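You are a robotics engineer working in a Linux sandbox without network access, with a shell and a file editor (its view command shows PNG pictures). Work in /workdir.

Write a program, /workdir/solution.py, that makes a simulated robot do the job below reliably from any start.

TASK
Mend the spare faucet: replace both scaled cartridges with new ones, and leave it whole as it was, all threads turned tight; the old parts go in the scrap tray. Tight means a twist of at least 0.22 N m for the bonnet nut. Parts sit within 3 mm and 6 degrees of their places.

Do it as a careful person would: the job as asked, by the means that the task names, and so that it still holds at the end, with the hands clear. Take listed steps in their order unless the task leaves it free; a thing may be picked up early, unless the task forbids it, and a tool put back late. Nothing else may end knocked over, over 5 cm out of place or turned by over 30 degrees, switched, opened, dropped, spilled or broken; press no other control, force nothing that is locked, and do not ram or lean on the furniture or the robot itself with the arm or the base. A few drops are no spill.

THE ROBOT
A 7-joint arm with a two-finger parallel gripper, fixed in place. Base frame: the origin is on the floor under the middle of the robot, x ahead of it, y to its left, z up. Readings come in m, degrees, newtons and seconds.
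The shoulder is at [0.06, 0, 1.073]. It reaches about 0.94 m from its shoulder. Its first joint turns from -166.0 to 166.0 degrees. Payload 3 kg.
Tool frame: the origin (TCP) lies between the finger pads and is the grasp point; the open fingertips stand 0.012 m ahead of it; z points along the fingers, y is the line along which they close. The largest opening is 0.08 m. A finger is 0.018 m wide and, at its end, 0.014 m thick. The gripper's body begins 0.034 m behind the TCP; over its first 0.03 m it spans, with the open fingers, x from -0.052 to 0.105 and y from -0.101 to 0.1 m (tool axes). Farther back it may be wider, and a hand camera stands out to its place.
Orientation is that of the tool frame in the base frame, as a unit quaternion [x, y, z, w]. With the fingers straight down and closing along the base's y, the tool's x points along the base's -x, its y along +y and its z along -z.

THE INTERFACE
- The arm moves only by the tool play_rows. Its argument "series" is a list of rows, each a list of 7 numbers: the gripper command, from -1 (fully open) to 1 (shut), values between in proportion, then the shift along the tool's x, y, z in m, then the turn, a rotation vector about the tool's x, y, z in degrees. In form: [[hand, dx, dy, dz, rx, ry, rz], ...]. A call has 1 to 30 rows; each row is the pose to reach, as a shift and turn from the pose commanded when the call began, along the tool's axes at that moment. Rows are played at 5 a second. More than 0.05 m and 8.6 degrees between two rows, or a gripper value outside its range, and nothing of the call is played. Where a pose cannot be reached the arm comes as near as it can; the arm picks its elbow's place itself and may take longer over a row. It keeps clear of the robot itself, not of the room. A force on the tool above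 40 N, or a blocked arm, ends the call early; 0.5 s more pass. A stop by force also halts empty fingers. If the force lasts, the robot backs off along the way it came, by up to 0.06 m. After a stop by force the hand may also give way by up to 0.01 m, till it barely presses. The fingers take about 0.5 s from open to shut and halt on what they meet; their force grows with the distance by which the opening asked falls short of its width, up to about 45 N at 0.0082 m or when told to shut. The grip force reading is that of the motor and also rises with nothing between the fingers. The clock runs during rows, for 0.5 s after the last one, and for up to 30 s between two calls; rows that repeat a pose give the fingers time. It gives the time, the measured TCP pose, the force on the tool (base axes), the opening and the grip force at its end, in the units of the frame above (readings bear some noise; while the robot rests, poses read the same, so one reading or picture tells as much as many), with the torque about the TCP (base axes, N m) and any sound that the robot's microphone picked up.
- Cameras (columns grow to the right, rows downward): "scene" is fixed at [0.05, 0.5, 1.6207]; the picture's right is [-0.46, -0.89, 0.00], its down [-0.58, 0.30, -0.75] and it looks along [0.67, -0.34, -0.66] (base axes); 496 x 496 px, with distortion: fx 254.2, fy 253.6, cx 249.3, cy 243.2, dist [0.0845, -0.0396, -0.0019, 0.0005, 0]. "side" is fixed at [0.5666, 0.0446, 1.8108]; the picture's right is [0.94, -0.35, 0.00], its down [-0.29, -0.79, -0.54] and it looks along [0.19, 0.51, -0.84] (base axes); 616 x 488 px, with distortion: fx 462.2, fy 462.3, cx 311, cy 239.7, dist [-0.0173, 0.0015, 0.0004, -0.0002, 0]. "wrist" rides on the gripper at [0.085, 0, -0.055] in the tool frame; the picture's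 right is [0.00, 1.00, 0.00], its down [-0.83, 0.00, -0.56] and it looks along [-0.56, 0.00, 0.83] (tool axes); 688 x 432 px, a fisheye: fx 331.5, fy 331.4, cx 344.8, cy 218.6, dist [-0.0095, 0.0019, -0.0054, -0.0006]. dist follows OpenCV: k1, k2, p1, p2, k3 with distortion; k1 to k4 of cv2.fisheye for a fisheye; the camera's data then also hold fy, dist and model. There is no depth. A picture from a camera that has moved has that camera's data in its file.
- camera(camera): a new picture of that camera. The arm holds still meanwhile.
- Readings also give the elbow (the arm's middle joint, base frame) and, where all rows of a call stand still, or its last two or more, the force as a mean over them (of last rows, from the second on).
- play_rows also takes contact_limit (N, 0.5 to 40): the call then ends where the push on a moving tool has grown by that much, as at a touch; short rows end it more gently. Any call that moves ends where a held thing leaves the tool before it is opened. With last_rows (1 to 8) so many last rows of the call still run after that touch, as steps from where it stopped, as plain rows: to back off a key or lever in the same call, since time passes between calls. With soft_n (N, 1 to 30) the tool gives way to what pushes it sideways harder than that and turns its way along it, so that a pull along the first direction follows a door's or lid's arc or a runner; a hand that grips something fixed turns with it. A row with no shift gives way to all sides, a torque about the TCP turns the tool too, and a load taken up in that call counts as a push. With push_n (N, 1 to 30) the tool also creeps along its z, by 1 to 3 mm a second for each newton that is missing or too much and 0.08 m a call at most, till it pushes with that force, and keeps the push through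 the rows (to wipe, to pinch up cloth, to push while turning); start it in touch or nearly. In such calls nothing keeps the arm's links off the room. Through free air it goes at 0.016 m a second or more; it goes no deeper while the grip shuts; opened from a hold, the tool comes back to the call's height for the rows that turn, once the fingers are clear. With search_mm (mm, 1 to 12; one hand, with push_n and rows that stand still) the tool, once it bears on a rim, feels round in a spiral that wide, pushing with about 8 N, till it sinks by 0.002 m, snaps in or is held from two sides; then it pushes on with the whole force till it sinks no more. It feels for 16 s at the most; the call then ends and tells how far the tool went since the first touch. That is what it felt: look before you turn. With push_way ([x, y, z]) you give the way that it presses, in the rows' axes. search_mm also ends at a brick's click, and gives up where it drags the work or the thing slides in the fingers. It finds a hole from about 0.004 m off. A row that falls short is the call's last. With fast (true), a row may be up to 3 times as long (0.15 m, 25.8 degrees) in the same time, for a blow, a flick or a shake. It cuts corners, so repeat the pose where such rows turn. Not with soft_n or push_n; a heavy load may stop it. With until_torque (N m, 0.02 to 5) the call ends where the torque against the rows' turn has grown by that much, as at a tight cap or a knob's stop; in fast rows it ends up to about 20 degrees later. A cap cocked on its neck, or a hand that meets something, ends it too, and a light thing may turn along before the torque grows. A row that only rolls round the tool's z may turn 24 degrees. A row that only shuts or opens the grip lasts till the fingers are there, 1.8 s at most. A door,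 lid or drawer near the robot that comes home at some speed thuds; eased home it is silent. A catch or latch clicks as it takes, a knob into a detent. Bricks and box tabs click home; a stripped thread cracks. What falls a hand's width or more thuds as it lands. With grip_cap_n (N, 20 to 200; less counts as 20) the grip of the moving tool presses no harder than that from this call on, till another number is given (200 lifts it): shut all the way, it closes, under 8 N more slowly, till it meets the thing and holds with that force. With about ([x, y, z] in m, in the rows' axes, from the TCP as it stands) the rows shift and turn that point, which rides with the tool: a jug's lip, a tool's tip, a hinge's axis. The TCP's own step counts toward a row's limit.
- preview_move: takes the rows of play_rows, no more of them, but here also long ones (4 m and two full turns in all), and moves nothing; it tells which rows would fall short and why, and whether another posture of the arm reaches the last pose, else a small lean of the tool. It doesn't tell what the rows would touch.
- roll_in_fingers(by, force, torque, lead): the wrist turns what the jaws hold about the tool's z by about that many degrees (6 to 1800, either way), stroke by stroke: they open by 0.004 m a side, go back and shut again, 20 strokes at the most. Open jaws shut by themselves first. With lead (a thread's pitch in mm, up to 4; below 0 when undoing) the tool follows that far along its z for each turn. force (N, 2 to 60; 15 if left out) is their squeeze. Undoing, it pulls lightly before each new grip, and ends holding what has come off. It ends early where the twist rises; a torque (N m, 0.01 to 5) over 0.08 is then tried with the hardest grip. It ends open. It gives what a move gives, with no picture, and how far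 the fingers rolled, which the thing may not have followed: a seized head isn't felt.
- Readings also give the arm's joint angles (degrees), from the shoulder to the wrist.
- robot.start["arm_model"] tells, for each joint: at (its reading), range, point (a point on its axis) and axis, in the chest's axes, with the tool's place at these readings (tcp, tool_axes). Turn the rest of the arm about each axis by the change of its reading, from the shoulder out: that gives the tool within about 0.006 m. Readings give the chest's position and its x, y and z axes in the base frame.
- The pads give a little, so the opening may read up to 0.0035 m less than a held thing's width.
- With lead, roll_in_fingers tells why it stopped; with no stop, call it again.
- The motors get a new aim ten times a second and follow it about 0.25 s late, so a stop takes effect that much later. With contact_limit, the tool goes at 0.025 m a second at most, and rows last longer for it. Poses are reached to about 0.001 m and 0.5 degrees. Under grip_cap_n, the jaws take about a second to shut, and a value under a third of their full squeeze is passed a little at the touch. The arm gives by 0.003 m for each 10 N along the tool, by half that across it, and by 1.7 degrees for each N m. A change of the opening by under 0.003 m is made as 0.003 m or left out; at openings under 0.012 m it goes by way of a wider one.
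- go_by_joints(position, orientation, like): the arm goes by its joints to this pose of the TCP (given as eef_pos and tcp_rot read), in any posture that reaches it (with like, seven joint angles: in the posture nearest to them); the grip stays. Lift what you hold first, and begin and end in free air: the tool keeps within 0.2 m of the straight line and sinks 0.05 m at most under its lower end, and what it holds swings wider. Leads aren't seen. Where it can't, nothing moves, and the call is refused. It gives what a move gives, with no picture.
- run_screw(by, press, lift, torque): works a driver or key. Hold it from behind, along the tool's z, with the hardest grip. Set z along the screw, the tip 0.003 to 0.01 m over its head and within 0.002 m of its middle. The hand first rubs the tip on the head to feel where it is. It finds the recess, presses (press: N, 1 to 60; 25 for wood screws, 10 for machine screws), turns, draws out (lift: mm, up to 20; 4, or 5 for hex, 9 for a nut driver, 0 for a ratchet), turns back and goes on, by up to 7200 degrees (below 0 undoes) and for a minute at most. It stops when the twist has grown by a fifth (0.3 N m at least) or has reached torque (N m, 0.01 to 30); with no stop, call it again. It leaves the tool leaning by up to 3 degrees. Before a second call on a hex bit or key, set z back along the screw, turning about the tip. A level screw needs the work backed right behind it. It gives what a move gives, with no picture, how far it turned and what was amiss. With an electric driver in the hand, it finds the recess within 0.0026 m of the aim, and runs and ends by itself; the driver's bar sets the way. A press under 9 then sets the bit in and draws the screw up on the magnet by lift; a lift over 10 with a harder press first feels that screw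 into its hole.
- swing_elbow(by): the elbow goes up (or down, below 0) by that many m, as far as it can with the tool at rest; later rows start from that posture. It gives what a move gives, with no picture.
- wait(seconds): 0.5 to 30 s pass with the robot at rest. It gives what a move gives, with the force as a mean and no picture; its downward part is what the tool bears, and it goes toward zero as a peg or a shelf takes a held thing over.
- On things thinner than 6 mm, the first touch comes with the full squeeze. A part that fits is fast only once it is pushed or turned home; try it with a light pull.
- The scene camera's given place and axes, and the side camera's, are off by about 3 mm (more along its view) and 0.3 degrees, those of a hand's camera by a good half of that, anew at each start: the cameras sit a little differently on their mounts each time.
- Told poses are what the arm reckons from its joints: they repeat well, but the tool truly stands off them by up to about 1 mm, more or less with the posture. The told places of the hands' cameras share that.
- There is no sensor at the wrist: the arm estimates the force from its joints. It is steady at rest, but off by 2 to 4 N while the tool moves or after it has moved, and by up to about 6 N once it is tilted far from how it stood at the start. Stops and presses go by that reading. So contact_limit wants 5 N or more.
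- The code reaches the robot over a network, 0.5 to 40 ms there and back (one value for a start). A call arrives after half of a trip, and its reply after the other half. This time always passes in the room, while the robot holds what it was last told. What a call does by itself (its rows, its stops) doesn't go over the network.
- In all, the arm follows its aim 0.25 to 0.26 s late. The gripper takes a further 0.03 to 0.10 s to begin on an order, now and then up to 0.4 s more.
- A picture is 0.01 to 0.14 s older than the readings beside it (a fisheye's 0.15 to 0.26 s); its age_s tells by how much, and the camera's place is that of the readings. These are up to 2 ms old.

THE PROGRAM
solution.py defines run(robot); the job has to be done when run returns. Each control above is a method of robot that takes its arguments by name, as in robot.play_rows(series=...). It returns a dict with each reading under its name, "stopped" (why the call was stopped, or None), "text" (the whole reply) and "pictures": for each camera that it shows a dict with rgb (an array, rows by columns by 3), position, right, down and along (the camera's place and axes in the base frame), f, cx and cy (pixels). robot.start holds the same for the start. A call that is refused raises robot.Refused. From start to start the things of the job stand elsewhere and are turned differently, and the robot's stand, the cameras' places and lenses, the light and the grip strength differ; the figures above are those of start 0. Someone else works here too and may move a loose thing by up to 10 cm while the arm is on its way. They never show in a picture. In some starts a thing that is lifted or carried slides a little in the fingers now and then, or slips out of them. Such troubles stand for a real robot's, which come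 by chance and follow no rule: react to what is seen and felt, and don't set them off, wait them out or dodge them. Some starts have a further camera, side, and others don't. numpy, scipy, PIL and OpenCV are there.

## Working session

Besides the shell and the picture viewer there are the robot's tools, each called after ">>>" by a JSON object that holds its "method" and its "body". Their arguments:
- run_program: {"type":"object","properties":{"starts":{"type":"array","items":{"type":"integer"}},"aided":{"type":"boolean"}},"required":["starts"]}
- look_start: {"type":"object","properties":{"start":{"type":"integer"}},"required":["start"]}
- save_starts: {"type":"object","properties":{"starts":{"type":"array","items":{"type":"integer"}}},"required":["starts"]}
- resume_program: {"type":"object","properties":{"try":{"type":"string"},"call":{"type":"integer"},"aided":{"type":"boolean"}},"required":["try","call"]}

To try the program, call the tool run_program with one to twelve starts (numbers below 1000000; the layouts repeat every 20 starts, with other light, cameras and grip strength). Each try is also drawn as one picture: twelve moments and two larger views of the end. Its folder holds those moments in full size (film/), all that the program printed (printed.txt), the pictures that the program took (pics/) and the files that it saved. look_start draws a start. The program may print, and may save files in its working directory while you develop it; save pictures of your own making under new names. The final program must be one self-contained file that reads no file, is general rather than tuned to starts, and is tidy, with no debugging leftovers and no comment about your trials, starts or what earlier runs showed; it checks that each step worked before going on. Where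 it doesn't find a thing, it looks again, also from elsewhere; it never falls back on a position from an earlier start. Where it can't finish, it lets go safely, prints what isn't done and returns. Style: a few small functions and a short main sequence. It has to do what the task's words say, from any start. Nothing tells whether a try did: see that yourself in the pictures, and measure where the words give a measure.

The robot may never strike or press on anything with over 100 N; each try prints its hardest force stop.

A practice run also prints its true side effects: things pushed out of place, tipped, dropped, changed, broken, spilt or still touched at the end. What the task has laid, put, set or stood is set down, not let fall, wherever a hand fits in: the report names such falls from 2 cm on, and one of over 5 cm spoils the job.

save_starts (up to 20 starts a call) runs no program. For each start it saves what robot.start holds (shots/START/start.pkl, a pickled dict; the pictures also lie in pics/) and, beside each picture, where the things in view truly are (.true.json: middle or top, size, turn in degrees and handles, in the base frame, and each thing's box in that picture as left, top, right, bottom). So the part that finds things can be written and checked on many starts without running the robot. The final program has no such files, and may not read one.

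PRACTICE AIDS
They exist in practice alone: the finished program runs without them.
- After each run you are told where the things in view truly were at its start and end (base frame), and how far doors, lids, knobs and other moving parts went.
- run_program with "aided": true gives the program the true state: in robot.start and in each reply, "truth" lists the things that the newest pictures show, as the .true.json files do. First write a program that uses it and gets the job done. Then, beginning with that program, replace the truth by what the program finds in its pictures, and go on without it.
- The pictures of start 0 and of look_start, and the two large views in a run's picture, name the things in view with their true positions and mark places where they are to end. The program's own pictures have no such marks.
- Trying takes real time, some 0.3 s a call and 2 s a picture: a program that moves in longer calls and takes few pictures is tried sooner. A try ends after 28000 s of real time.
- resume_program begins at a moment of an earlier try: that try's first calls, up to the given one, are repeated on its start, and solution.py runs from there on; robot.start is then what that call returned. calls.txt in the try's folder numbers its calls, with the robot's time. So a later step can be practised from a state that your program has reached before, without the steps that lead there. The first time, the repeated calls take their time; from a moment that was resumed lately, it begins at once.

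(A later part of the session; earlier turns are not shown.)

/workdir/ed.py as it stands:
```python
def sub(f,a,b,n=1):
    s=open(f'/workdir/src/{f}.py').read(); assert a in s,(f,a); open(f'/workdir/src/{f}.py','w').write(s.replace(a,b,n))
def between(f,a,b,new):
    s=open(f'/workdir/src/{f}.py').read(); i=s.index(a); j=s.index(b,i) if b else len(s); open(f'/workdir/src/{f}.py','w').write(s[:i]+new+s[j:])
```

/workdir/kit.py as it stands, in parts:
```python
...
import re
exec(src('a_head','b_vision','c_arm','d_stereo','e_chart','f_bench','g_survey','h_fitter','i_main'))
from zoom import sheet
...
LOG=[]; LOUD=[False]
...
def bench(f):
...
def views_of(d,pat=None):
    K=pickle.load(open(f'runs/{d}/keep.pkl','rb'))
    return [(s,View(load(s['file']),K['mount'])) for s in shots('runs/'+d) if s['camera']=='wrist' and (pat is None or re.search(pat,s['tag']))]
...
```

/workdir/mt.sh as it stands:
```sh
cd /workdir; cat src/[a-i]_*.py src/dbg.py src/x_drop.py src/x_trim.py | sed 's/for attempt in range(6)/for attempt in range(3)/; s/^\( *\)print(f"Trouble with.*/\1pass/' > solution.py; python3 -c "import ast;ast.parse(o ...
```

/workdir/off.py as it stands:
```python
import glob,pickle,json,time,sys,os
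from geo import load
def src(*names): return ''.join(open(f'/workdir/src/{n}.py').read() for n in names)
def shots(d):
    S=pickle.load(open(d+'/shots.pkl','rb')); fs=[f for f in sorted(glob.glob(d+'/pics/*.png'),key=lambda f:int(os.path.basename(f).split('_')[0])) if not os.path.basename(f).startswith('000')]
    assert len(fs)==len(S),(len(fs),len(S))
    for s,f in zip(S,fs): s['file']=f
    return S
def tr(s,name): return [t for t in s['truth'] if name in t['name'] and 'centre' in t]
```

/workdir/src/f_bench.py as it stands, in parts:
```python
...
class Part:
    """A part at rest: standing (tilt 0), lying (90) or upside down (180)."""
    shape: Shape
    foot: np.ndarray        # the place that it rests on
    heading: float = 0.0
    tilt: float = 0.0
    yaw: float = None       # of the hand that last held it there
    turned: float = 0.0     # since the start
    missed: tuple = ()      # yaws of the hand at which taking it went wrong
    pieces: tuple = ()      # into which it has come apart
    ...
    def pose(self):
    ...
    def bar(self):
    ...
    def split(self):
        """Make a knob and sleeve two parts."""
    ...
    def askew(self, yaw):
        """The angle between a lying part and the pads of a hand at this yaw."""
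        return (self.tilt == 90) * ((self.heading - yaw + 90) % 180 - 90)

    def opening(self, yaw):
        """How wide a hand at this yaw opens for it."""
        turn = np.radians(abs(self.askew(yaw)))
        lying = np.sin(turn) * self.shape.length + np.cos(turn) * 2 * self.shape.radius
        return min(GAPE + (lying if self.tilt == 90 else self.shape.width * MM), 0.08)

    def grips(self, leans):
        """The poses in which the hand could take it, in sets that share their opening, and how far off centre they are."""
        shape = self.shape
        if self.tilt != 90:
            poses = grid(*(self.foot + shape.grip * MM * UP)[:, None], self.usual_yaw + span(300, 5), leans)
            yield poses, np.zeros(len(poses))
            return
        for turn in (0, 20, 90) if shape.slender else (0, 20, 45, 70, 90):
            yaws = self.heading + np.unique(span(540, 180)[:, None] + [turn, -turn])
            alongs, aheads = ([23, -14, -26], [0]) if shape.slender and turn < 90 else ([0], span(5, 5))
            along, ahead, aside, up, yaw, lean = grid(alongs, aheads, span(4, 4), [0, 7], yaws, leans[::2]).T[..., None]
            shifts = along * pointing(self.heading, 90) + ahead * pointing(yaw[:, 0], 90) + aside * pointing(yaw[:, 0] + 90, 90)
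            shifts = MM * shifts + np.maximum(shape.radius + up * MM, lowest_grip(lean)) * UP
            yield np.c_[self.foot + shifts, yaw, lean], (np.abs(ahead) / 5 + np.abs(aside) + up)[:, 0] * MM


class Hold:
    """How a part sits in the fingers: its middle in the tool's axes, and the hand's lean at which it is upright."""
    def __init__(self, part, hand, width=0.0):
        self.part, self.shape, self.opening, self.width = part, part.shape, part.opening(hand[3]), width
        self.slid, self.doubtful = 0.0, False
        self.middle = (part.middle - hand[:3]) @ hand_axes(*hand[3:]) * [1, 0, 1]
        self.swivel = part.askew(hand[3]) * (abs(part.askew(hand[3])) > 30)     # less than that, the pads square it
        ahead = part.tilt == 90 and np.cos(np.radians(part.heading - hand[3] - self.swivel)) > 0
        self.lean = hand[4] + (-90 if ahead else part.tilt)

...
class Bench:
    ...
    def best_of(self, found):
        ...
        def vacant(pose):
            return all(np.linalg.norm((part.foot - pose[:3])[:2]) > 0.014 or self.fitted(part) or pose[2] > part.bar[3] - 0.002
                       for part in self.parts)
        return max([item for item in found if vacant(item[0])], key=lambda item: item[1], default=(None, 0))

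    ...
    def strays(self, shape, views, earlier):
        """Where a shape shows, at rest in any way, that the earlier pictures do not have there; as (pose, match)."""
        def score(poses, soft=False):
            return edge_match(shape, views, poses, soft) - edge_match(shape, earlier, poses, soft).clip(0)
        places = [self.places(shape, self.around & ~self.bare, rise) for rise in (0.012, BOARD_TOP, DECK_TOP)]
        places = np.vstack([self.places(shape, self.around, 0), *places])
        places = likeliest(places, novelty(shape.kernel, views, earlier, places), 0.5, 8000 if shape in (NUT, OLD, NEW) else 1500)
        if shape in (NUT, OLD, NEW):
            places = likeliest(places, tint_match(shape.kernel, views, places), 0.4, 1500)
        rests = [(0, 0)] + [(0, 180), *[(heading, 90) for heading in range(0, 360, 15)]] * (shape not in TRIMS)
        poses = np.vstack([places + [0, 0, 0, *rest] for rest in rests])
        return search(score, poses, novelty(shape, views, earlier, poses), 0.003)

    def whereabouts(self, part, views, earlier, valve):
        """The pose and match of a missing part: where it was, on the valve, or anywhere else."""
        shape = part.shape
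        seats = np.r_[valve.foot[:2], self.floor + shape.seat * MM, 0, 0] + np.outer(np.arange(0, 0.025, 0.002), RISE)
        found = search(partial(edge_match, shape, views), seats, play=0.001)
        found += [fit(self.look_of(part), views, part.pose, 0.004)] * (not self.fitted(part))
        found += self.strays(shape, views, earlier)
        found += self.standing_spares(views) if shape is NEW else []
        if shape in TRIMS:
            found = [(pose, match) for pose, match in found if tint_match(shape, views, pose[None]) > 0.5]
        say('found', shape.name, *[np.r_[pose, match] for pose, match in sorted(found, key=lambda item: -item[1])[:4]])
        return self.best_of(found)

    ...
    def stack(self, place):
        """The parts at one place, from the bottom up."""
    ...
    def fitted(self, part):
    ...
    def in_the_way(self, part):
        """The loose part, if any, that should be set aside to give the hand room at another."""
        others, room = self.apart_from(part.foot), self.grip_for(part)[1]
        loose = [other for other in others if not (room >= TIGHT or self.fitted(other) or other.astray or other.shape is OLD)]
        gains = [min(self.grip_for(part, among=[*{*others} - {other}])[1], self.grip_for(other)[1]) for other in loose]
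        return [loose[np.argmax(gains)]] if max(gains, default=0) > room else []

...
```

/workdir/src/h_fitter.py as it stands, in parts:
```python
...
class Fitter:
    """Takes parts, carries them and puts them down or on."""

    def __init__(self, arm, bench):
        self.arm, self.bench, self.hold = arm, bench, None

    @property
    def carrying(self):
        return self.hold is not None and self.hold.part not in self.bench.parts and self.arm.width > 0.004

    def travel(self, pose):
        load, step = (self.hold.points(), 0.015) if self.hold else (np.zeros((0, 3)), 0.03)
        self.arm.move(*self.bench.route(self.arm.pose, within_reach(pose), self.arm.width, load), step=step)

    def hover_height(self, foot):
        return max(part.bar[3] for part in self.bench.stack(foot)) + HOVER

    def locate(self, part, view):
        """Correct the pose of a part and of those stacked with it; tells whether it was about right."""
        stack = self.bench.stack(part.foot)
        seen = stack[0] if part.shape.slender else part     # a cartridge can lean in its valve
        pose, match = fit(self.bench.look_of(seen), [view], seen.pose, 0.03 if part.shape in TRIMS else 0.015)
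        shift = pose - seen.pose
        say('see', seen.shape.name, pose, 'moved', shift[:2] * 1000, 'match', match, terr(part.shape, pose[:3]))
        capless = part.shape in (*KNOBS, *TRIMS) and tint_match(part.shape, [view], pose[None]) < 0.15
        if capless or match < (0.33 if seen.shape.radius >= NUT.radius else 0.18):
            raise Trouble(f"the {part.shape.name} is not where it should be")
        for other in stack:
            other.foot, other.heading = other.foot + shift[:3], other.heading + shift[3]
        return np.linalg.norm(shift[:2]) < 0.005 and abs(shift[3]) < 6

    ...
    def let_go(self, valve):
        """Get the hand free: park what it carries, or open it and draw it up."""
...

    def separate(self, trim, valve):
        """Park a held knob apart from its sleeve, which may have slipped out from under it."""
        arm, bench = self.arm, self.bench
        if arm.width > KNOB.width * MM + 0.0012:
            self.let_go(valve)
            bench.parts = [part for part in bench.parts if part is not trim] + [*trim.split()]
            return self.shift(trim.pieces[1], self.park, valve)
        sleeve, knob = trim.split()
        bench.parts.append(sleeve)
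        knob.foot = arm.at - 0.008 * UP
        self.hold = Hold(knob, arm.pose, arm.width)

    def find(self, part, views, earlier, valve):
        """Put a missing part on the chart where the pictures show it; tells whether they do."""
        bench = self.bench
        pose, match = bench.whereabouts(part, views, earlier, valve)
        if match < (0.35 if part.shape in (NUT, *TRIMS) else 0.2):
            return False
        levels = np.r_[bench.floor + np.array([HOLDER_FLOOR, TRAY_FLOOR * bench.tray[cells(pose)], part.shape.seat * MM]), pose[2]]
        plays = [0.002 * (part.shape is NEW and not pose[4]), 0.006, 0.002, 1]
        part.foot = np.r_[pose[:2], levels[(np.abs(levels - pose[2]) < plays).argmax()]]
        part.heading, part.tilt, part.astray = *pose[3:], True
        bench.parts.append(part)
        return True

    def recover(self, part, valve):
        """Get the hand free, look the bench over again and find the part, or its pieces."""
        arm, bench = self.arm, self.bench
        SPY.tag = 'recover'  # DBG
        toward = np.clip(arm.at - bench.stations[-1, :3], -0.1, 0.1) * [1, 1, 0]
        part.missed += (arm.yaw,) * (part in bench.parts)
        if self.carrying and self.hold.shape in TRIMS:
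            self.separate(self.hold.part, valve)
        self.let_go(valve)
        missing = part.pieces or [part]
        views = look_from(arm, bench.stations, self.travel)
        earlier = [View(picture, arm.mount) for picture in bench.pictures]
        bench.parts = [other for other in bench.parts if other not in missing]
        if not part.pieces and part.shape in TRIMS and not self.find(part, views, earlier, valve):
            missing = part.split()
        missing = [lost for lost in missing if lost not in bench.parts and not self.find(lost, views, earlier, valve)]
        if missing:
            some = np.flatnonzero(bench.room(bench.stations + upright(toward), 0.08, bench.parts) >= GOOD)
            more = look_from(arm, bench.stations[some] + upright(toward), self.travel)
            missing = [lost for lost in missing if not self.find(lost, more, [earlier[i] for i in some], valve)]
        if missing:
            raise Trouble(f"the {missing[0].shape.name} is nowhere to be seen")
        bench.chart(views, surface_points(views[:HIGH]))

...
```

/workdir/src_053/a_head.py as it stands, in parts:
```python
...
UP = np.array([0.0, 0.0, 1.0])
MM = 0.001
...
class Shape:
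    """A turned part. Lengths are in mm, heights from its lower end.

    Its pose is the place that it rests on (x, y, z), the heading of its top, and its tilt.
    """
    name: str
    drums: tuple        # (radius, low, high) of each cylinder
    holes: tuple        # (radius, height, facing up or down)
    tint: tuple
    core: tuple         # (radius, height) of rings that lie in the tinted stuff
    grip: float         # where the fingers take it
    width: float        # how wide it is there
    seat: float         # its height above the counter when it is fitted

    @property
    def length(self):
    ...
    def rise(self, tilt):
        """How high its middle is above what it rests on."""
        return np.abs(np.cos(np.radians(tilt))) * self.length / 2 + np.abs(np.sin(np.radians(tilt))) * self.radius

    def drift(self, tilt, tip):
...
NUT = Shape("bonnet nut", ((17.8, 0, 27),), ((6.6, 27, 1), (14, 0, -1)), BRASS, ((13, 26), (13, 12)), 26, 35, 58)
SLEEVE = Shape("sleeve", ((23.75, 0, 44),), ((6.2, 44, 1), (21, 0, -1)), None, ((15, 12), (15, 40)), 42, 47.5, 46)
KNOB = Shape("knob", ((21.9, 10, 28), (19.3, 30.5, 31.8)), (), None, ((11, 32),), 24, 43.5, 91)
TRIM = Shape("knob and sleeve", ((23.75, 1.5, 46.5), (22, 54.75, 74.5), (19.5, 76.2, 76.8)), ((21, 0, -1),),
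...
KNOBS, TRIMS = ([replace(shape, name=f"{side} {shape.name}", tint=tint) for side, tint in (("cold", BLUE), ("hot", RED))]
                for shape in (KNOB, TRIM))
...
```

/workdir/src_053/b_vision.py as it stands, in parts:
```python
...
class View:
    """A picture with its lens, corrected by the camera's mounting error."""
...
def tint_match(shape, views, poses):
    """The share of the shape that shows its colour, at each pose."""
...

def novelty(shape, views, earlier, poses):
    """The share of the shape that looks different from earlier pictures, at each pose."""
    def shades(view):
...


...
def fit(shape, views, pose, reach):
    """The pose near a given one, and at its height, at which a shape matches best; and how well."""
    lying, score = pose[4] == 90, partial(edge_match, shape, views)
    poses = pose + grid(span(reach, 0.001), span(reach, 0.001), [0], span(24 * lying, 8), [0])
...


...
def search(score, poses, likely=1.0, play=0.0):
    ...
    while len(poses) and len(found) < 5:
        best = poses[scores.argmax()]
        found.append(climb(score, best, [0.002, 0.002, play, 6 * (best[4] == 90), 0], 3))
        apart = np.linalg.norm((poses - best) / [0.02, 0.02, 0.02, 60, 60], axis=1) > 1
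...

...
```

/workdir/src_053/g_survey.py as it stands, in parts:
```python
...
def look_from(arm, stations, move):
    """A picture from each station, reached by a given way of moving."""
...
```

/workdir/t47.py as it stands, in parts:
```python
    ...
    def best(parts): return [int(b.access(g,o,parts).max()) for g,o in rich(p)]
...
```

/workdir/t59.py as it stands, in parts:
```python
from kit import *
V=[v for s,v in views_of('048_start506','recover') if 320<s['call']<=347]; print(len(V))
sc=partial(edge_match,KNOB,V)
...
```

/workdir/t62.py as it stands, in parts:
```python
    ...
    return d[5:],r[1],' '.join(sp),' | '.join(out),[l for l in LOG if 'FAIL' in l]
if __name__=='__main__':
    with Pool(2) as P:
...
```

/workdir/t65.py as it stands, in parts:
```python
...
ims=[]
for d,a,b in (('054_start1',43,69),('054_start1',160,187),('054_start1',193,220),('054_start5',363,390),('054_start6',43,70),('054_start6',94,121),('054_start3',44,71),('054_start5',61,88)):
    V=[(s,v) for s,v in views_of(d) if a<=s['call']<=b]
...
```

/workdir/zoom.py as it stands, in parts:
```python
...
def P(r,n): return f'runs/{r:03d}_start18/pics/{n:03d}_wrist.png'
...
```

View /workdir/v/a.png

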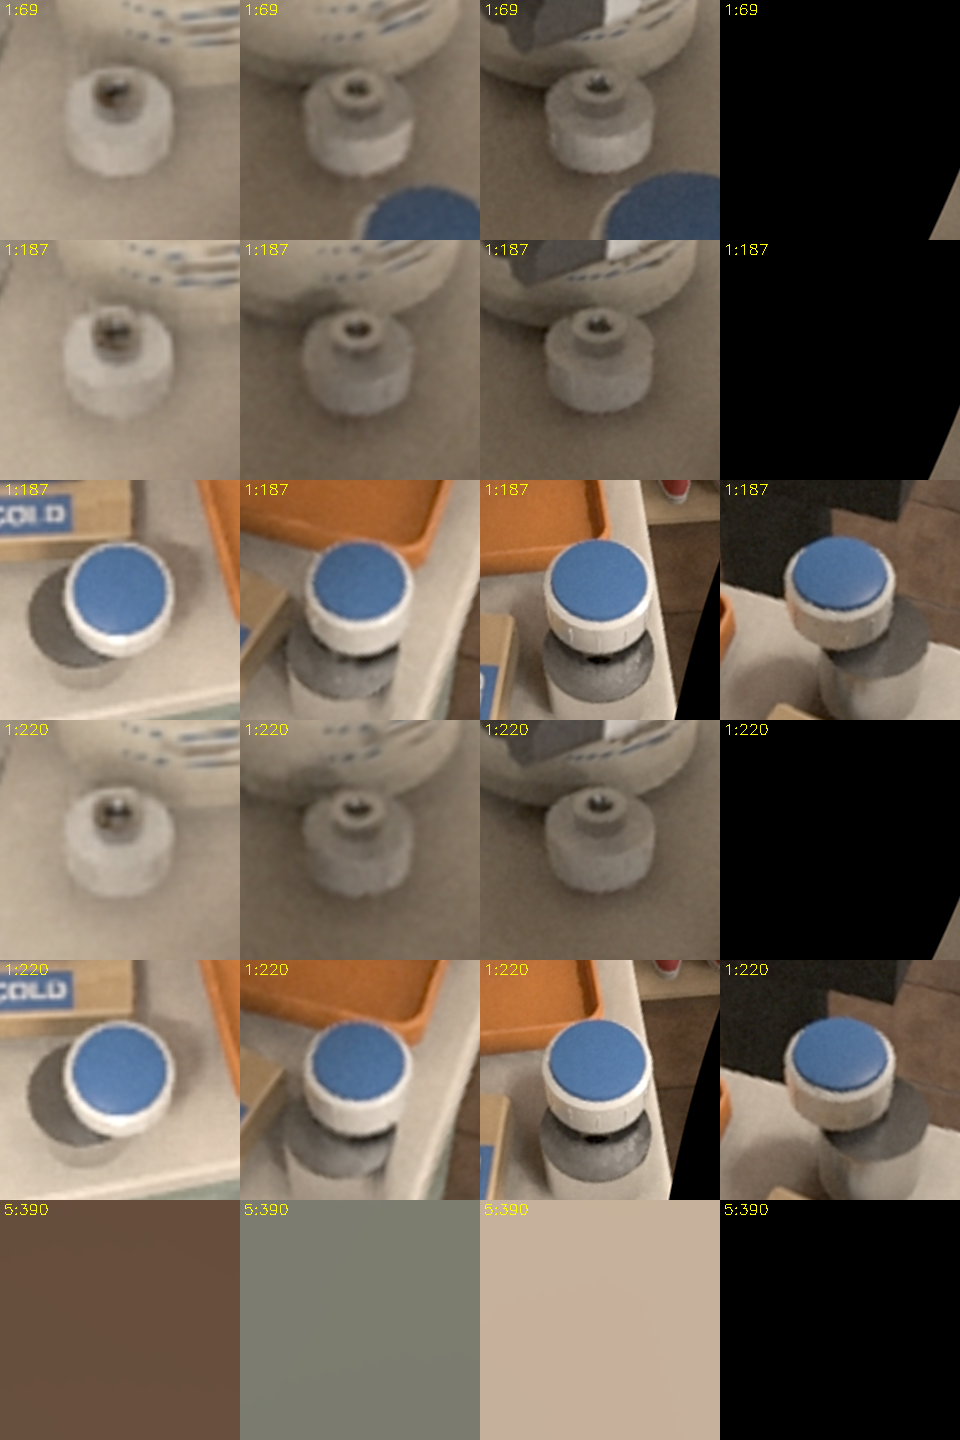

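```bash
cd /workdir && cat > e32.py <<'EOF'
from ed import *
sub('a_head','''        return np.abs(np.cos(np.radians(tilt))) * self.length / 2 + np.abs(np.sin(np.radians(tilt))) * self.radius
''','''        rims = [(0, 0), *[(r, z) for r, z, _ in self.holes], *[(r, z) for r, *ends in self.drums for z in ends]]
        cos, sin = np.cos(np.radians(tilt)), np.abs(np.sin(np.radians(tilt)))
        return np.max([cos * (self.length / 2 - z * MM) + sin * r * MM for r, z in rims], 0)
''')
sub('a_head','''(19.3, 30.5, 31.8)), (), None, ((11, 32),), 24, 43.5, 91)''','''(19.3, 30.5, 31.8)), ((5.5, 0, -1), (11, 0, -1), (11, 10, -1)),
             None, ((11, 32),), 24, 43.5, 91)''')
sub('a_head','''    holes: tuple        # (radius, height, facing up or down)''','''    holes: tuple        # (radius, height, facing up or down) of rims that show from one end only''')
sub('b_vision','lying, score = pose[4] == 90, partial','lying, score = pose[4] % 180 > 0, partial')
sub('b_vision','6 * (best[4] == 90)','6 * (best[4] % 180 > 0)')
sub('f_bench','''standing (tilt 0), lying (90) or upside down (180)."""''','''standing (tilt 0), leaning (40), lying (90) or upside down (180)."""''')
sub('f_bench','return (self.tilt == 90) * ((self.heading','return (self.tilt % 180 > 0) * ((self.heading')
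sub('f_bench','(lying if self.tilt == 90 else','(lying if self.tilt % 180 else')
sub('f_bench','        if self.tilt != 90:\n','        if self.tilt % 180 == 0:\n')
sub('f_bench','for turn in (0, 20, 90) if shape.slender else (0, 20, 45, 70, 90):','for turn in (0, 20) if self.tilt != 90 else (0, 20, 90) if shape.slender else (0, 20, 45, 70, 90):')
sub('f_bench','''        ahead = part.tilt == 90 and np.cos(np.radians(part.heading - hand[3] - self.swivel)) > 0
        self.lean = hand[4] + (-90 if ahead else part.tilt)''','''        ahead = part.tilt % 180 and np.cos(np.radians(part.heading - hand[3] - self.swivel)) > 0
        self.lean = hand[4] + (-part.tilt if ahead else part.tilt)''')
sub('f_bench','''            return all(np.linalg.norm((part.foot - pose[:3])[:2]) > 0.014 or self.fitted(part) or pose[2] > part.bar[3] - 0.002
                       for part in self.parts)
''','''            return all(np.linalg.norm((part.foot - pose[:3]) / [14, 14, 38]) > MM or self.fitted(part) for part in self.parts)
''')
sub('f_bench','''        rests = [(0, 0)] + [(0, 180), *[(heading, 90) for heading in range(0, 360, 15)]] * (shape not in TRIMS)
''','''        tilts = [0] if shape in TRIMS else [0, 40, 90, 180] if shape in (SLEEVE, *KNOBS) else [0, 90, 180]
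        rests = [(heading, tilt) for tilt in tilts for heading in range(0, 360, 15 if tilt % 180 else 360)]
''')
sub('f_bench','''        """The loose part, if any, that should be set aside to give the hand room at another."""
''','''        """The loose part, if any, that stands on another, or that should be set aside to give the hand room there."""
        on_top = [other for other in self.stack(part.foot) if other.foot[2] > part.foot[2] + 0.03]
        if on_top:
            return on_top
''')
sub('h_fitter','capless = part.shape in (*KNOBS, *TRIMS) and tint','capless = part.shape in (*KNOBS, *TRIMS) and not part.tilt and tint')
sub('h_fitter','0.03 if part.shape in TRIMS else 0.015','0.03 if part.shape in (SLEEVE, *TRIMS) else 0.015')
between('h_fitter','    def separate(self','    def find(self','''    def keep_knob(self):
        """Take note that the sleeve has slipped out from under its knob, which the fingers have caught."""
        sleeve, knob = self.hold.part.split()
        self.bench.parts.append(sleeve)
        knob.foot = self.arm.at - 0.008 * UP
        self.hold = Hold(knob, self.arm.pose, self.arm.width)

''')
between('h_fitter','''        if self.carrying and self.hold.shape in TRIMS:
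''','''        if missing:
            some''','''        if self.carrying and self.hold.shape in TRIMS and arm.width < KNOB.width * MM + 0.0012:
            self.keep_knob()
        self.let_go(valve)
        views = look_from(arm, bench.stations, self.travel)
        earlier = [View(picture, arm.mount) for picture in bench.pictures]
        bench.parts = [other for other in bench.parts if other not in (part, *part.pieces)]
        if part.shape in TRIMS and not part.pieces:     # the knob may no longer be in the middle of the sleeve
            if self.find(part, views, earlier, valve):
                bench.parts[-1:] = part.split()
            else:
                part.split()
        missing = [lost for lost in part.pieces[::-1] or [part] if lost not in bench.parts and not self.find(lost, views, earlier, valve)]
''')
EOF
PYTHONPATH=. python3 e32.py && cat > t66.py <<'EOF'
from kit import *
from multiprocessing import Pool
def job(c):
    cv2.setNumThreads(1)
    d,a,e,k=c; b=bench(f'runs/{d}/keep.pkl'); A=views_of(d); E=[v for s,v in A if not s['tag']][-12:]; V=[v for s,v in A if a<=s['call']<=e][-12:]
    trim=[p for p in b.parts if p.shape is TRIMS[k]][0]; b.parts.remove(trim); f=Fitter(None,b); LOG.clear(); t=time.time()
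    if not f.find(trim,V,E,b.valves[k]):
        for p in trim.split()[::-1]: f.find(p,V,E,b.valves[k])
    return f'{c} {time.time()-t:.0f}s\n'+'\n'.join('   '+re.sub(r'\s+',' ',l)[:130] for l in LOG)
if __name__=='__main__':
    with Pool(2) as P:
        for r in P.imap(job,[('054_start1',43,69,1),('054_start1',160,187,0),('054_start5',363,390,0),('054_start6',94,121,1),('054_start3',44,71,1),('054_start5',61,88,1),('048_start506',320,347,1)]): print(r,flush=True)
EOF
python3 t66.py
```

```text
('054_start1', 43, 69, 1) 102s
   found hot knob and sleeve
   found hot knob [ 0.687 0.19 0.864 0. 180. 0.628] [0.687 0.19 0.859 0. 0. 0.592] [ 0.687 0.192 0.858 218.25 40. 0.505] [ 0.687 0.19
   found sleeve [ 0.694 0.357 0.863 201.75 40. 0.626] [ 0.697 0.346 0.86 155.25 40. 0.621] [ 0.708 0.344 0.853 36. 90. 0.324] [ 0.708
('054_start1', 160, 187, 0) 7s
   found cold knob and sleeve [0.457 0.257 0.859 0. 0. 0.541]
('054_start5', 363, 390, 0) 86s
   found cold knob and sleeve [0.639 0.369 0.844 0. 0. 0.132] [0.634 0.359 0.846 0. 0. 0.128]
   found cold knob [ 0.667 0.375 0.861 250.5 40. 0.745] [ 0.667 0.374 0.863 179.25 40. 0.468] [ 0.677 0.363 0.851 150. 40. 0.431] [0.
   found sleeve [0.516 0.324 0.903 0. 0. 0.21 ] [ 0.557 0.494 0.911 30.75 90. 0.194] [0.517 0.326 0.929 0. 0. 0.192] [ 0.539 0.515 0.
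('054_start6', 94, 121, 1) 114s
   found hot knob and sleeve
   found hot knob [ 0.43 0.627 0.862 0. 180. 0.577] [0.428 0.624 0.855 0. 0. 0.515] [ 0.431 0.631 0.853 236.25 40. 0.514] [ 0.431 0.6
   found sleeve [0.484 0.713 0.86 0. 0. 0.681] [ 0.484 0.713 0.862 0. 180. 0.489] [ 0.489 0.727 0.851 252.75 40. 0.45 ] [ 0.486 0.711
('054_start3', 44, 71, 1) 78s
   found hot knob and sleeve
   found hot knob [ 0.594 0.563 0.868 345. 40. 0.289] [ 0.584 0.562 0.865 -14.25 40. 0.28 ] [ 0.604 0.572 0.855 183.75 90. 0.276] [ 0
   found sleeve [0.508 0.572 0.9 0. 0. 0.247] [ 0.552 0.547 0.89 220.5 40. 0.217] [ 0.554 0.541 0.896 -1.5 40. 0.169] [ 0.551 0.547 0
('054_start5', 61, 88, 1) 56s
   found hot knob and sleeve
   found hot knob [ 0.5 0.453 0.912 331.5 40. 0.223] [ 0.503 0.445 0.91 134.25 90. 0.222] [ 0.5 0.446 0.909 -18.75 40. 0.191] [ 0.492
   found sleeve [ 0.528 0.513 0.903 70.5 90. 0.169] [ 0.504 0.503 0.909 111. 90. 0.163] [ 0.549 0.446 0.905 322.5 90. 0.147] [ 0.529 
('048_start506', 320, 347, 1) 100s
   found hot knob and sleeve [0.473 0.608 0.845 0. 0. 0.207]
   found hot knob [ 0.478 0.636 0.856 282.75 40. 0.715] [ 0.475 0.635 0.858 296.25 40. 0.684] [ 0.487 0.634 0.856 220.5 40. 0.673] [0
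   found sleeve [0.551 0.549 0.907 0. 0. 0.635] [ 0.572 0.244 0.86 36.75 90. 0.213] [ 0.573 0.242 0.856 216.75 90. 0.2 ] [ 0.586 0.63
```

```bash
cd /workdir && cat > e33.py <<'EOF'
from ed import *
sub('a_head','''    @property
    def kernel(self):''','''    @property
    def least_match(self):
        """How well its edges have to show; those of the thin parts are faint."""
        return 0.33 if self.radius > 0.015 else 0.19

    @property
    def kernel(self):''')
sub('h_fitter','match < (0.33 if seen.shape.radius >= NUT.radius else 0.18)','match < seen.shape.least_match')
sub('h_fitter','match < (0.35 if part.shape in (NUT, *TRIMS) else 0.2)','match < part.shape.least_match')
sub('h_fitter','''        capless = part.shape in (*KNOBS, *TRIMS) and not part.tilt and tint_match(part.shape, [view], pose[None]) < 0.15
        if capless or match < seen.shape.least_match:''','''        if match < seen.shape.least_match or lacks_cap(seen.shape, [view], pose):''')
sub('f_bench','''        if shape in TRIMS:
            found = [(pose, match) for pose, match in found if tint_match(shape, views, pose[None]) > 0.5]
''','''        found = [(pose, match) for pose, match in found if not lacks_cap(shape, views, pose)]
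''')
sub('b_vision','''def novelty(''','''def lacks_cap(shape, views, pose):
    """Whether the pictures miss the coloured cap that an upright knob would show."""
    return shape in (*KNOBS, *TRIMS) and not pose[4] and tint_match(shape, views, pose[None])[0] < 0.25


def novelty(''')
sub('h_fitter','knob.foot = self.arm.at - 0.008 * UP','knob.foot = self.arm.at - np.clip(self.arm.at[2] - knob.foot[2], 0.016, 0.03) * UP')
EOF
PYTHONPATH=. python3 e33.py && sed -i 's/range(3)\//range(4)\//' mt.sh && ./mt.sh
```

```text
1707 solution.py
```

>>> {"method": "run_program", "body": {"starts": [1,6,7,9,10,11], "aided": true}}

```text
start 1: the program ran to its end; ended at 851 s after 381 calls; force stops 0; side effects: fc knob cold broken; picture: runs/055_start1/film.png
truly, at the start (base frame, m): spare faucet middle [0.539, 0.362, 0.919], turned -99.0 degrees; brass cartridge middle [0.587, 0.596, 0.894], turned -35.0 degrees; trim sleeve middle [0.58, 0.432, 0.928], turned -99.0 degrees; brass cartridge middle [0.461, 0.533, 0.894], turned 79.0 degrees; trim sleeve middle [0.557, 0.283, 0.928], turned -99.0 degrees; hot knob middle [0.58, 0.432, 0.968], turned -99.0 degrees; cold knob middle [0.557, 0.283, 0.968], turned -99.0 degrees; scrap tray top [0.52, 0.154, 0.864], turned -88.0 degrees; scrap tray middle [0.52, 0.154, 0.872], turned -88.0 degrees
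truly, at the end (base frame, m): spare faucet middle [0.539, 0.362, 0.919], turned -99.0 degrees; brass cartridge middle [0.587, 0.596, 0.894], turned -35.0 degrees; trim sleeve middle [0.685, 0.302, 0.882], turned 14.0 degrees; brass cartridge middle [0.461, 0.533, 0.894], turned 79.0 degrees; trim sleeve middle [0.468, 0.26, 0.882], turned -102.0 degrees; bonnet nut middle [0.58, 0.432, 0.931], turned -99.0 degrees; hot knob middle [0.692, 0.304, 0.926], turned 80.0 degrees; bonnet nut middle [0.557, 0.283, 0.931], turned -99.0 degrees; cold knob middle [7.084, -16.041, -59.995], turned -122.0 degrees; scaled cartridge middle [0.58, 0.432, 0.94], turned -99.0 degrees; scaled cartridge middle [0.557, 0.283, 0.94], turned -99.0 degrees; scrap tray top [0.52, 0.154, 0.864], turned -88.0 degrees; scrap tray middle [0.52, 0.154, 0.872], turned -88.0 degrees; glass blending bowl middle [0.762, 0.272, 0.885], turned -90.0 degrees; cartridge holder middle [0.605, 0.545, 0.871], turned -90.0 degrees
truly, parts that move: tablet press lever turns from 0 (shut) to 95 (open) degrees: 95 at the start, 95 to 95 on the way, 95 at the end; saturday morning lid turns from 0 (shut) to 110 (open) degrees: -0 at the start, -0 to -0 on the way, -0 at the end; friday morning lid turns from 0 (shut) to 110 (open) degrees: -0 at the start, -0 to -0 on the way, -0 at the end; thursday morning lid turns from 0 (shut) to 110 (open) degrees: -0 at the start, -0 to -0 on the way, -0 at the end; top right bench drawer slides from 0 (shut) to 359 (open) mm: 0 at the start, 0 to 0 on the way, 0 at the end; makeup mirror head turns from 0 (shut) to 35 (open) degrees: -0 at the start, -0 to -0 on the way, -0 at the end
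gave up
gave up
Both cartridges are replaced.
cpu 1136

start 6: the program ran to its end; ended at 817 s after 364 calls; force stops 0; side effects: fc sleeve hot on the floor; picture: runs/055_start6/film.png
truly, at the start (base frame, m): spare faucet middle [0.535, 0.47, 0.919], turned -80.0 degrees; brass cartridge middle [0.667, 0.36, 0.894], turned 94.0 degrees; trim sleeve middle [0.551, 0.549, 0.928], turned -80.0 degrees; brass cartridge middle [0.607, 0.659, 0.9], turned -95.0 degrees; trim sleeve middle [0.576, 0.401, 0.928], turned -80.0 degrees; hot knob middle [0.551, 0.549, 0.968], turned -80.0 degrees; cold knob middle [0.576, 0.401, 0.968], turned -80.0 degrees; scrap tray top [0.555, 0.244, 0.864], turned -93.0 degrees
truly, at the end (base frame, m): spare faucet middle [0.535, 0.47, 0.919], turned -80.0 degrees; brass cartridge middle [0.667, 0.36, 0.894], turned 94.0 degrees; trim sleeve middle [-0.379, 1.274, 0.022], turned -163.0 degrees; brass cartridge middle [0.607, 0.659, 0.9], turned -95.0 degrees; trim sleeve middle [0.578, 0.4, 0.928], turned 29.0 degrees; bonnet nut middle [0.551, 0.549, 0.931], turned -80.0 degrees; hot knob middle [0.553, 0.626, 0.882], turned 2.0 degrees; cold knob middle [0.474, 0.633, 0.877], turned 66.0 degrees; scaled cartridge middle [0.551, 0.549, 0.94], turned -80.0 degrees; scaled cartridge middle [0.576, 0.401, 0.94], turned -80.0 degrees; scrap tray top [0.555, 0.244, 0.864], turned -93.0 degrees; cartridge holder middle [0.579, 0.662, 0.871], turned -95.0 degrees; saturday morning lid middle [0.723, 0.701, 0.884], turned to -0.0 degrees (shut 0.0, open 110.0); vitamin tablet middle [0.726, 0.63, 0.867], turned -90.0 degrees; friday morning lid middle [0.723, 0.727, 0.884], turned to -0.0 degrees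 (shut 0.0, open 110.0); vitamin tablet middle [0.726, 0.574, 0.867], turned -90.0 degrees
truly, parts that move: tablet press lever turns from 0 (shut) to 95 (open) degrees: 95 at the start, 95 to 95 on the way, 95 at the end; saturday morning lid turns from 0 (shut) to 110 (open) degrees: -0 at the start, -0 to -0 on the way, -0 at the end; friday morning lid turns from 0 (shut) to 110 (open) degrees: -0 at the start, -0 to -0 on the way, -0 at the end; top right bench drawer slides from 0 (shut) to 359 (open) mm: 0 at the start, 0 to 0 on the way, 0 at the end; thursday morning lid turns from 0 (shut) to 110 (open) degrees: -0 at the start, -0 to -0 on the way, -0 at the end
gave up
gave up
Both cartridges are replaced.
cpu 836

start 7: the program ran to its end; ended at 1033 s after 486 calls; force stops 0; side effects: none; picture: runs/055_start7/film.png
truly, at the start (base frame, m): spare faucet middle [0.557, 0.305, 0.919], turned -96.0 degrees; brass cartridge middle [0.502, 0.469, 0.894], turned 90.0 degrees; trim sleeve middle [0.594, 0.377, 0.928], turned -96.0 degrees; brass cartridge middle [0.705, 0.179, 0.894], turned -73.0 degrees; trim sleeve middle [0.579, 0.228, 0.928], turned -96.0 degrees; hot knob middle [0.594, 0.377, 0.968], turned -96.0 degrees; cold knob middle [0.579, 0.228, 0.968], turned -96.0 degrees; scrap tray top [0.626, 0.087, 0.864], turned -86.0 degrees; scrap tray middle [0.626, 0.087, 0.872], turned -86.0 degrees
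truly, at the end (base frame, m): spare faucet middle [0.557, 0.305, 0.919], turned -96.0 degrees; brass cartridge middle [0.502, 0.469, 0.894], turned 90.0 degrees; trim sleeve middle [0.56, 0.486, 0.882], turned -7.0 degrees; brass cartridge middle [0.705, 0.179, 0.894], turned -73.0 degrees; trim sleeve middle [0.585, 0.233, 0.954], turned -94.0 degrees; bonnet nut middle [0.594, 0.377, 0.931], turned -96.0 degrees; hot knob middle [0.702, 0.323, 0.877], turned 119.0 degrees; cold knob middle [0.71, 0.364, 0.884], turned 88.0 degrees; scaled cartridge middle [0.594, 0.377, 0.94], turned -96.0 degrees; scrap tray top [0.626, 0.087, 0.864], turned -86.0 degrees; scrap tray middle [0.626, 0.087, 0.872], turned -86.0 degrees; glass blending bowl middle [0.812, 0.222, 0.885], turned -90.0 degrees; salt crock middle [0.814, 0.081, 0.898], turned -93.0 degrees; tablet press lever middle [0.943, 0.33, 1.017], turned to 95.0 degrees (shut 0.0, open 95.0); vitamin tablet middle [0.776, 0.424, 0.867], turned -90.0 degrees; cartridge holder middle [0.655, 0.495, 0.871], turned -90.0 degrees
truly, parts that move: saturday morning lid turns from 0 (shut) to 110 (open) degrees: -0 at the start, -0 to -0 on the way, -0 at the end; friday morning lid turns from 0 (shut) to 110 (open) degrees: -0 at the start, -0 to -0 on the way, -0 at the end; thursday morning lid turns from 0 (shut) to 110 (open) degrees: -0 at the start, -0 to -0 on the way, -0 at the end; top right bench drawer slides from 0 (shut) to 359 (open) mm: 0 at the start, 0 to 0 on the way, 0 at the end; tablet press lever turns from 0 (shut) to 95 (open) degrees: 95 at the start, 95 to 95 on the way, 95 at the end; wednesday morning lid turns from 0 (shut) to 110 (open) degrees: -0 at the start, -0 to -0 on the way,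 -0 at the end; mirror dimmer turns from 0 (shut) to 120 (open) degrees: 0 at the start, 0 to 0 on the way, 0 at the end; makeup mirror head turns from 0 (shut) to 35 (open) degrees: -0 at the start, -0 to -0 on the way, -0 at the end
gave up
gave up
Both cartridges are replaced.
cpu 1198

start 9: the program ran to its end; ended at 1326 s after 683 calls; force stops 0; side effects: none; picture: runs/055_start9/film.png
truly, at the start (base frame, m): spare faucet middle [0.518, 0.367, 0.919], turned -86.0 degrees; brass cartridge middle [0.546, 0.557, 0.9], turned -66.0 degrees; trim sleeve middle [0.543, 0.443, 0.928], turned -86.0 degrees; brass cartridge middle [0.441, 0.585, 0.894], turned 159.0 degrees; trim sleeve middle [0.553, 0.294, 0.928], turned -86.0 degrees; hot knob middle [0.543, 0.443, 0.968], turned -86.0 degrees; cold knob middle [0.553, 0.294, 0.968], turned -86.0 degrees; scrap tray top [0.51, 0.157, 0.864], turned -82.0 degrees; scrap tray middle [0.51, 0.157, 0.872], turned -82.0 degrees; salt crock middle [0.718, 0.135, 0.898], turned -90.0 degrees; glass blending bowl middle [0.712, 0.272, 0.885], turned -90.0 degrees
truly, at the end (base frame, m): spare faucet middle [0.518, 0.367, 0.919], turned -86.0 degrees; brass cartridge middle [0.546, 0.557, 0.9], turned -66.0 degrees; trim sleeve middle [0.543, 0.443, 0.928], turned -55.0 degrees; brass cartridge middle [0.441, 0.585, 0.894], turned 159.0 degrees; trim sleeve middle [0.552, 0.293, 0.928], turned -71.0 degrees; hot knob middle [0.543, 0.443, 0.968], turned -88.0 degrees; cold knob middle [0.436, 0.442, 0.88], turned -103.0 degrees; scaled cartridge middle [0.553, 0.294, 0.94], turned -86.0 degrees; scrap tray top [0.511, 0.154, 0.864], turned -83.0 degrees; cartridge holder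 middle [0.571, 0.568, 0.871], turned -66.0 degrees; vitamin tablet middle [0.676, 0.474, 0.867], turned -90.0 degrees; vitamin tablet middle [0.676, 0.502, 0.867], turned -90.0 degrees; vitamin tablet middle [0.676, 0.53, 0.867], turned -90.0 degrees; tablet dish middle [0.69, 0.5, 0.868], turned -90.0 degrees; calcium tablet middle [0.704, 0.474, 0.867], turned -90.0 degrees; saturday morning lid middle [0.673, 0.601, 0.884], turned to -0.0 degrees (shut 0.0, open 110.0)
truly, parts that move: tablet press lever turns from 0 (shut) to 95 (open) degrees: 95 at the start, 95 to 95 on the way, 95 at the end; saturday morning lid turns from 0 (shut) to 110 (open) degrees: -0 at the start, -0 to -0 on the way, -0 at the end; friday morning lid turns from 0 (shut) to 110 (open) degrees: -0 at the start, -0 to -0 on the way, -0 at the end; thursday morning lid turns from 0 (shut) to 110 (open) degrees: -0 at the start, -0 to -0 on the way, -0 at the end; top right bench drawer slides from 0 (shut) to 359 (open) mm: 0 at the start, 0 to 0 on the way, 0 at the end; wednesday morning lid turns from 0 (shut) to 110 (open) degrees: -0 at the start, -0 to -0 on the way, -0 at the end
ok
gave up
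Both cartridges are replaced.
cpu 827

start 10: the program ran to its end; ended at 1130 s after 547 calls; force stops 0; side effects: none; picture: runs/055_start10/film.png
truly, at the start (base frame, m): spare faucet middle [0.563, 0.466, 0.919], turned -93.0 degrees; brass cartridge middle [0.705, 0.362, 0.894], turned -147.0 degrees; trim sleeve middle [0.597, 0.539, 0.928], turned -93.0 degrees; brass cartridge middle [0.683, 0.527, 0.894], turned -95.0 degrees; trim sleeve middle [0.589, 0.389, 0.928], turned -93.0 degrees; hot knob middle [0.598, 0.539, 0.968], turned -93.0 degrees; cold knob middle [0.589, 0.389, 0.968], turned -93.0 degrees; scrap tray top [0.651, 0.235, 0.864], turned -97.0 degrees
truly, at the end (base frame, m): spare faucet middle [0.563, 0.466, 0.919], turned -93.0 degrees; brass cartridge middle [0.75, 0.329, 0.869], turned 26.0 degrees; trim sleeve middle [0.598, 0.539, 0.928], turned -63.0 degrees; brass cartridge middle [0.683, 0.527, 0.894], turned -95.0 degrees; trim sleeve middle [0.588, 0.389, 0.928], turned -74.0 degrees; hot knob middle [0.597, 0.539, 0.968], turned -61.0 degrees; cold knob middle [0.589, 0.389, 0.968], turned 176.0 degrees; scrap tray top [0.651, 0.235, 0.864], turned -97.0 degrees; scrap tray middle [0.651, 0.235, 0.872], turned -97.0 degrees; glass blending bowl middle [0.813, 0.372, 0.885], turned -89.0 degrees; salt crock middle [0.818, 0.235, 0.898], turned -90.0 degrees; vitamin tablet middle [0.776, 0.574, 0.867], turned -90.0 degrees; cartridge holder middle [0.655, 0.645, 0.871], turned -90.0 degrees; tablet press middle [0.85, 0.48, 0.886], turned -90.0 degrees; vitamin tablet middle [0.776, 0.602, 0.867], turned -90.0 degrees; calcium tablet middle [0.804, 0.574, 0.867], turned -90.0 degrees
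truly, parts that move: top right bench drawer slides from 0 (shut) to 359 (open) mm: 0 at the start, 0 to 0 on the way, 0 at the end; saturday morning lid turns from 0 (shut) to 110 (open) degrees: -0 at the start, -0 to -0 on the way, -0 at the end; friday morning lid turns from 0 (shut) to 110 (open) degrees: -0 at the start, -0 to -0 on the way, -0 at the end; tablet press lever turns from 0 (shut) to 95 (open) degrees: 95 at the start, 95 to 95 on the way, 95 at the end; second right bench drawer slides from 0 (shut) to 359 (open) mm: 0 at the start, 0 to 0 on the way, 0 at the end
ok
ok
Both cartridges are replaced.
cpu 884

start 11: the program ran to its end; ended at 715 s after 328 calls; force stops 0; side effects: fc sleeve hot on the floor; fc knob hot broken; picture: runs/055_start11/film.png
truly, at the start (base frame, m): spare faucet middle [0.593, 0.445, 0.919], turned -94.0 degrees; brass cartridge middle [0.53, 0.648, 0.894], turned -114.0 degrees; trim sleeve middle [0.628, 0.518, 0.928], turned -94.0 degrees; brass cartridge middle [0.694, 0.66, 0.9], turned -111.0 degrees; trim sleeve middle [0.618, 0.368, 0.928], turned -94.0 degrees; hot knob middle [0.628, 0.518, 0.968], turned -94.0 degrees; cold knob middle [0.618, 0.368, 0.968], turned -94.0 degrees; scrap tray top [0.574, 0.223, 0.864], turned -89.0 degrees; scrap tray middle [0.574, 0.223, 0.872], turned -89.0 degrees
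truly, at the end (base frame, m): spare faucet middle [0.593, 0.445, 0.919], turned -94.0 degrees; brass cartridge middle [0.53, 0.648, 0.894], turned -114.0 degrees; trim sleeve middle [0.296, 0.249, 0.024], turned 104.0 degrees; brass cartridge middle [0.694, 0.66, 0.9], turned -111.0 degrees; trim sleeve middle [0.618, 0.368, 0.928], turned -94.0 degrees; bonnet nut middle [0.628, 0.517, 0.931], turned -94.0 degrees; hot knob middle [7.132, -14.959, -60.002], turned -88.0 degrees; cold knob middle [0.618, 0.368, 0.968], turned -93.0 degrees; scaled cartridge middle [0.628, 0.517, 0.94], turned -94.0 degrees; scrap tray top [0.574, 0.223, 0.864], turned -89.0 degrees; scrap tray middle [0.574, 0.223, 0.872], turned -89.0 degrees; glass blending bowl middle [0.812, 0.372, 0.885], turned -90.0 degrees; salt crock middle [0.818, 0.235, 0.898], turned -90.0 degrees; vitamin tablet middle [0.776, 0.574, 0.867], turned -90.0 degrees; tablet press middle [0.85, 0.48, 0.886], turned -90.0 degrees; calcium tablet middle [0.804, 0.574, 0.867], turned -90.0 degrees
truly, parts that move: tablet press lever turns from 0 (shut) to 95 (open) degrees: 95 at the start, 95 to 95 on the way, 95 at the end; top right bench drawer slides from 0 (shut) to 359 (open) mm: 0 at the start, 0 to 0 on the way, 0 at the end
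gave up
ok
Both cartridges are replaced.
cpu 780
```

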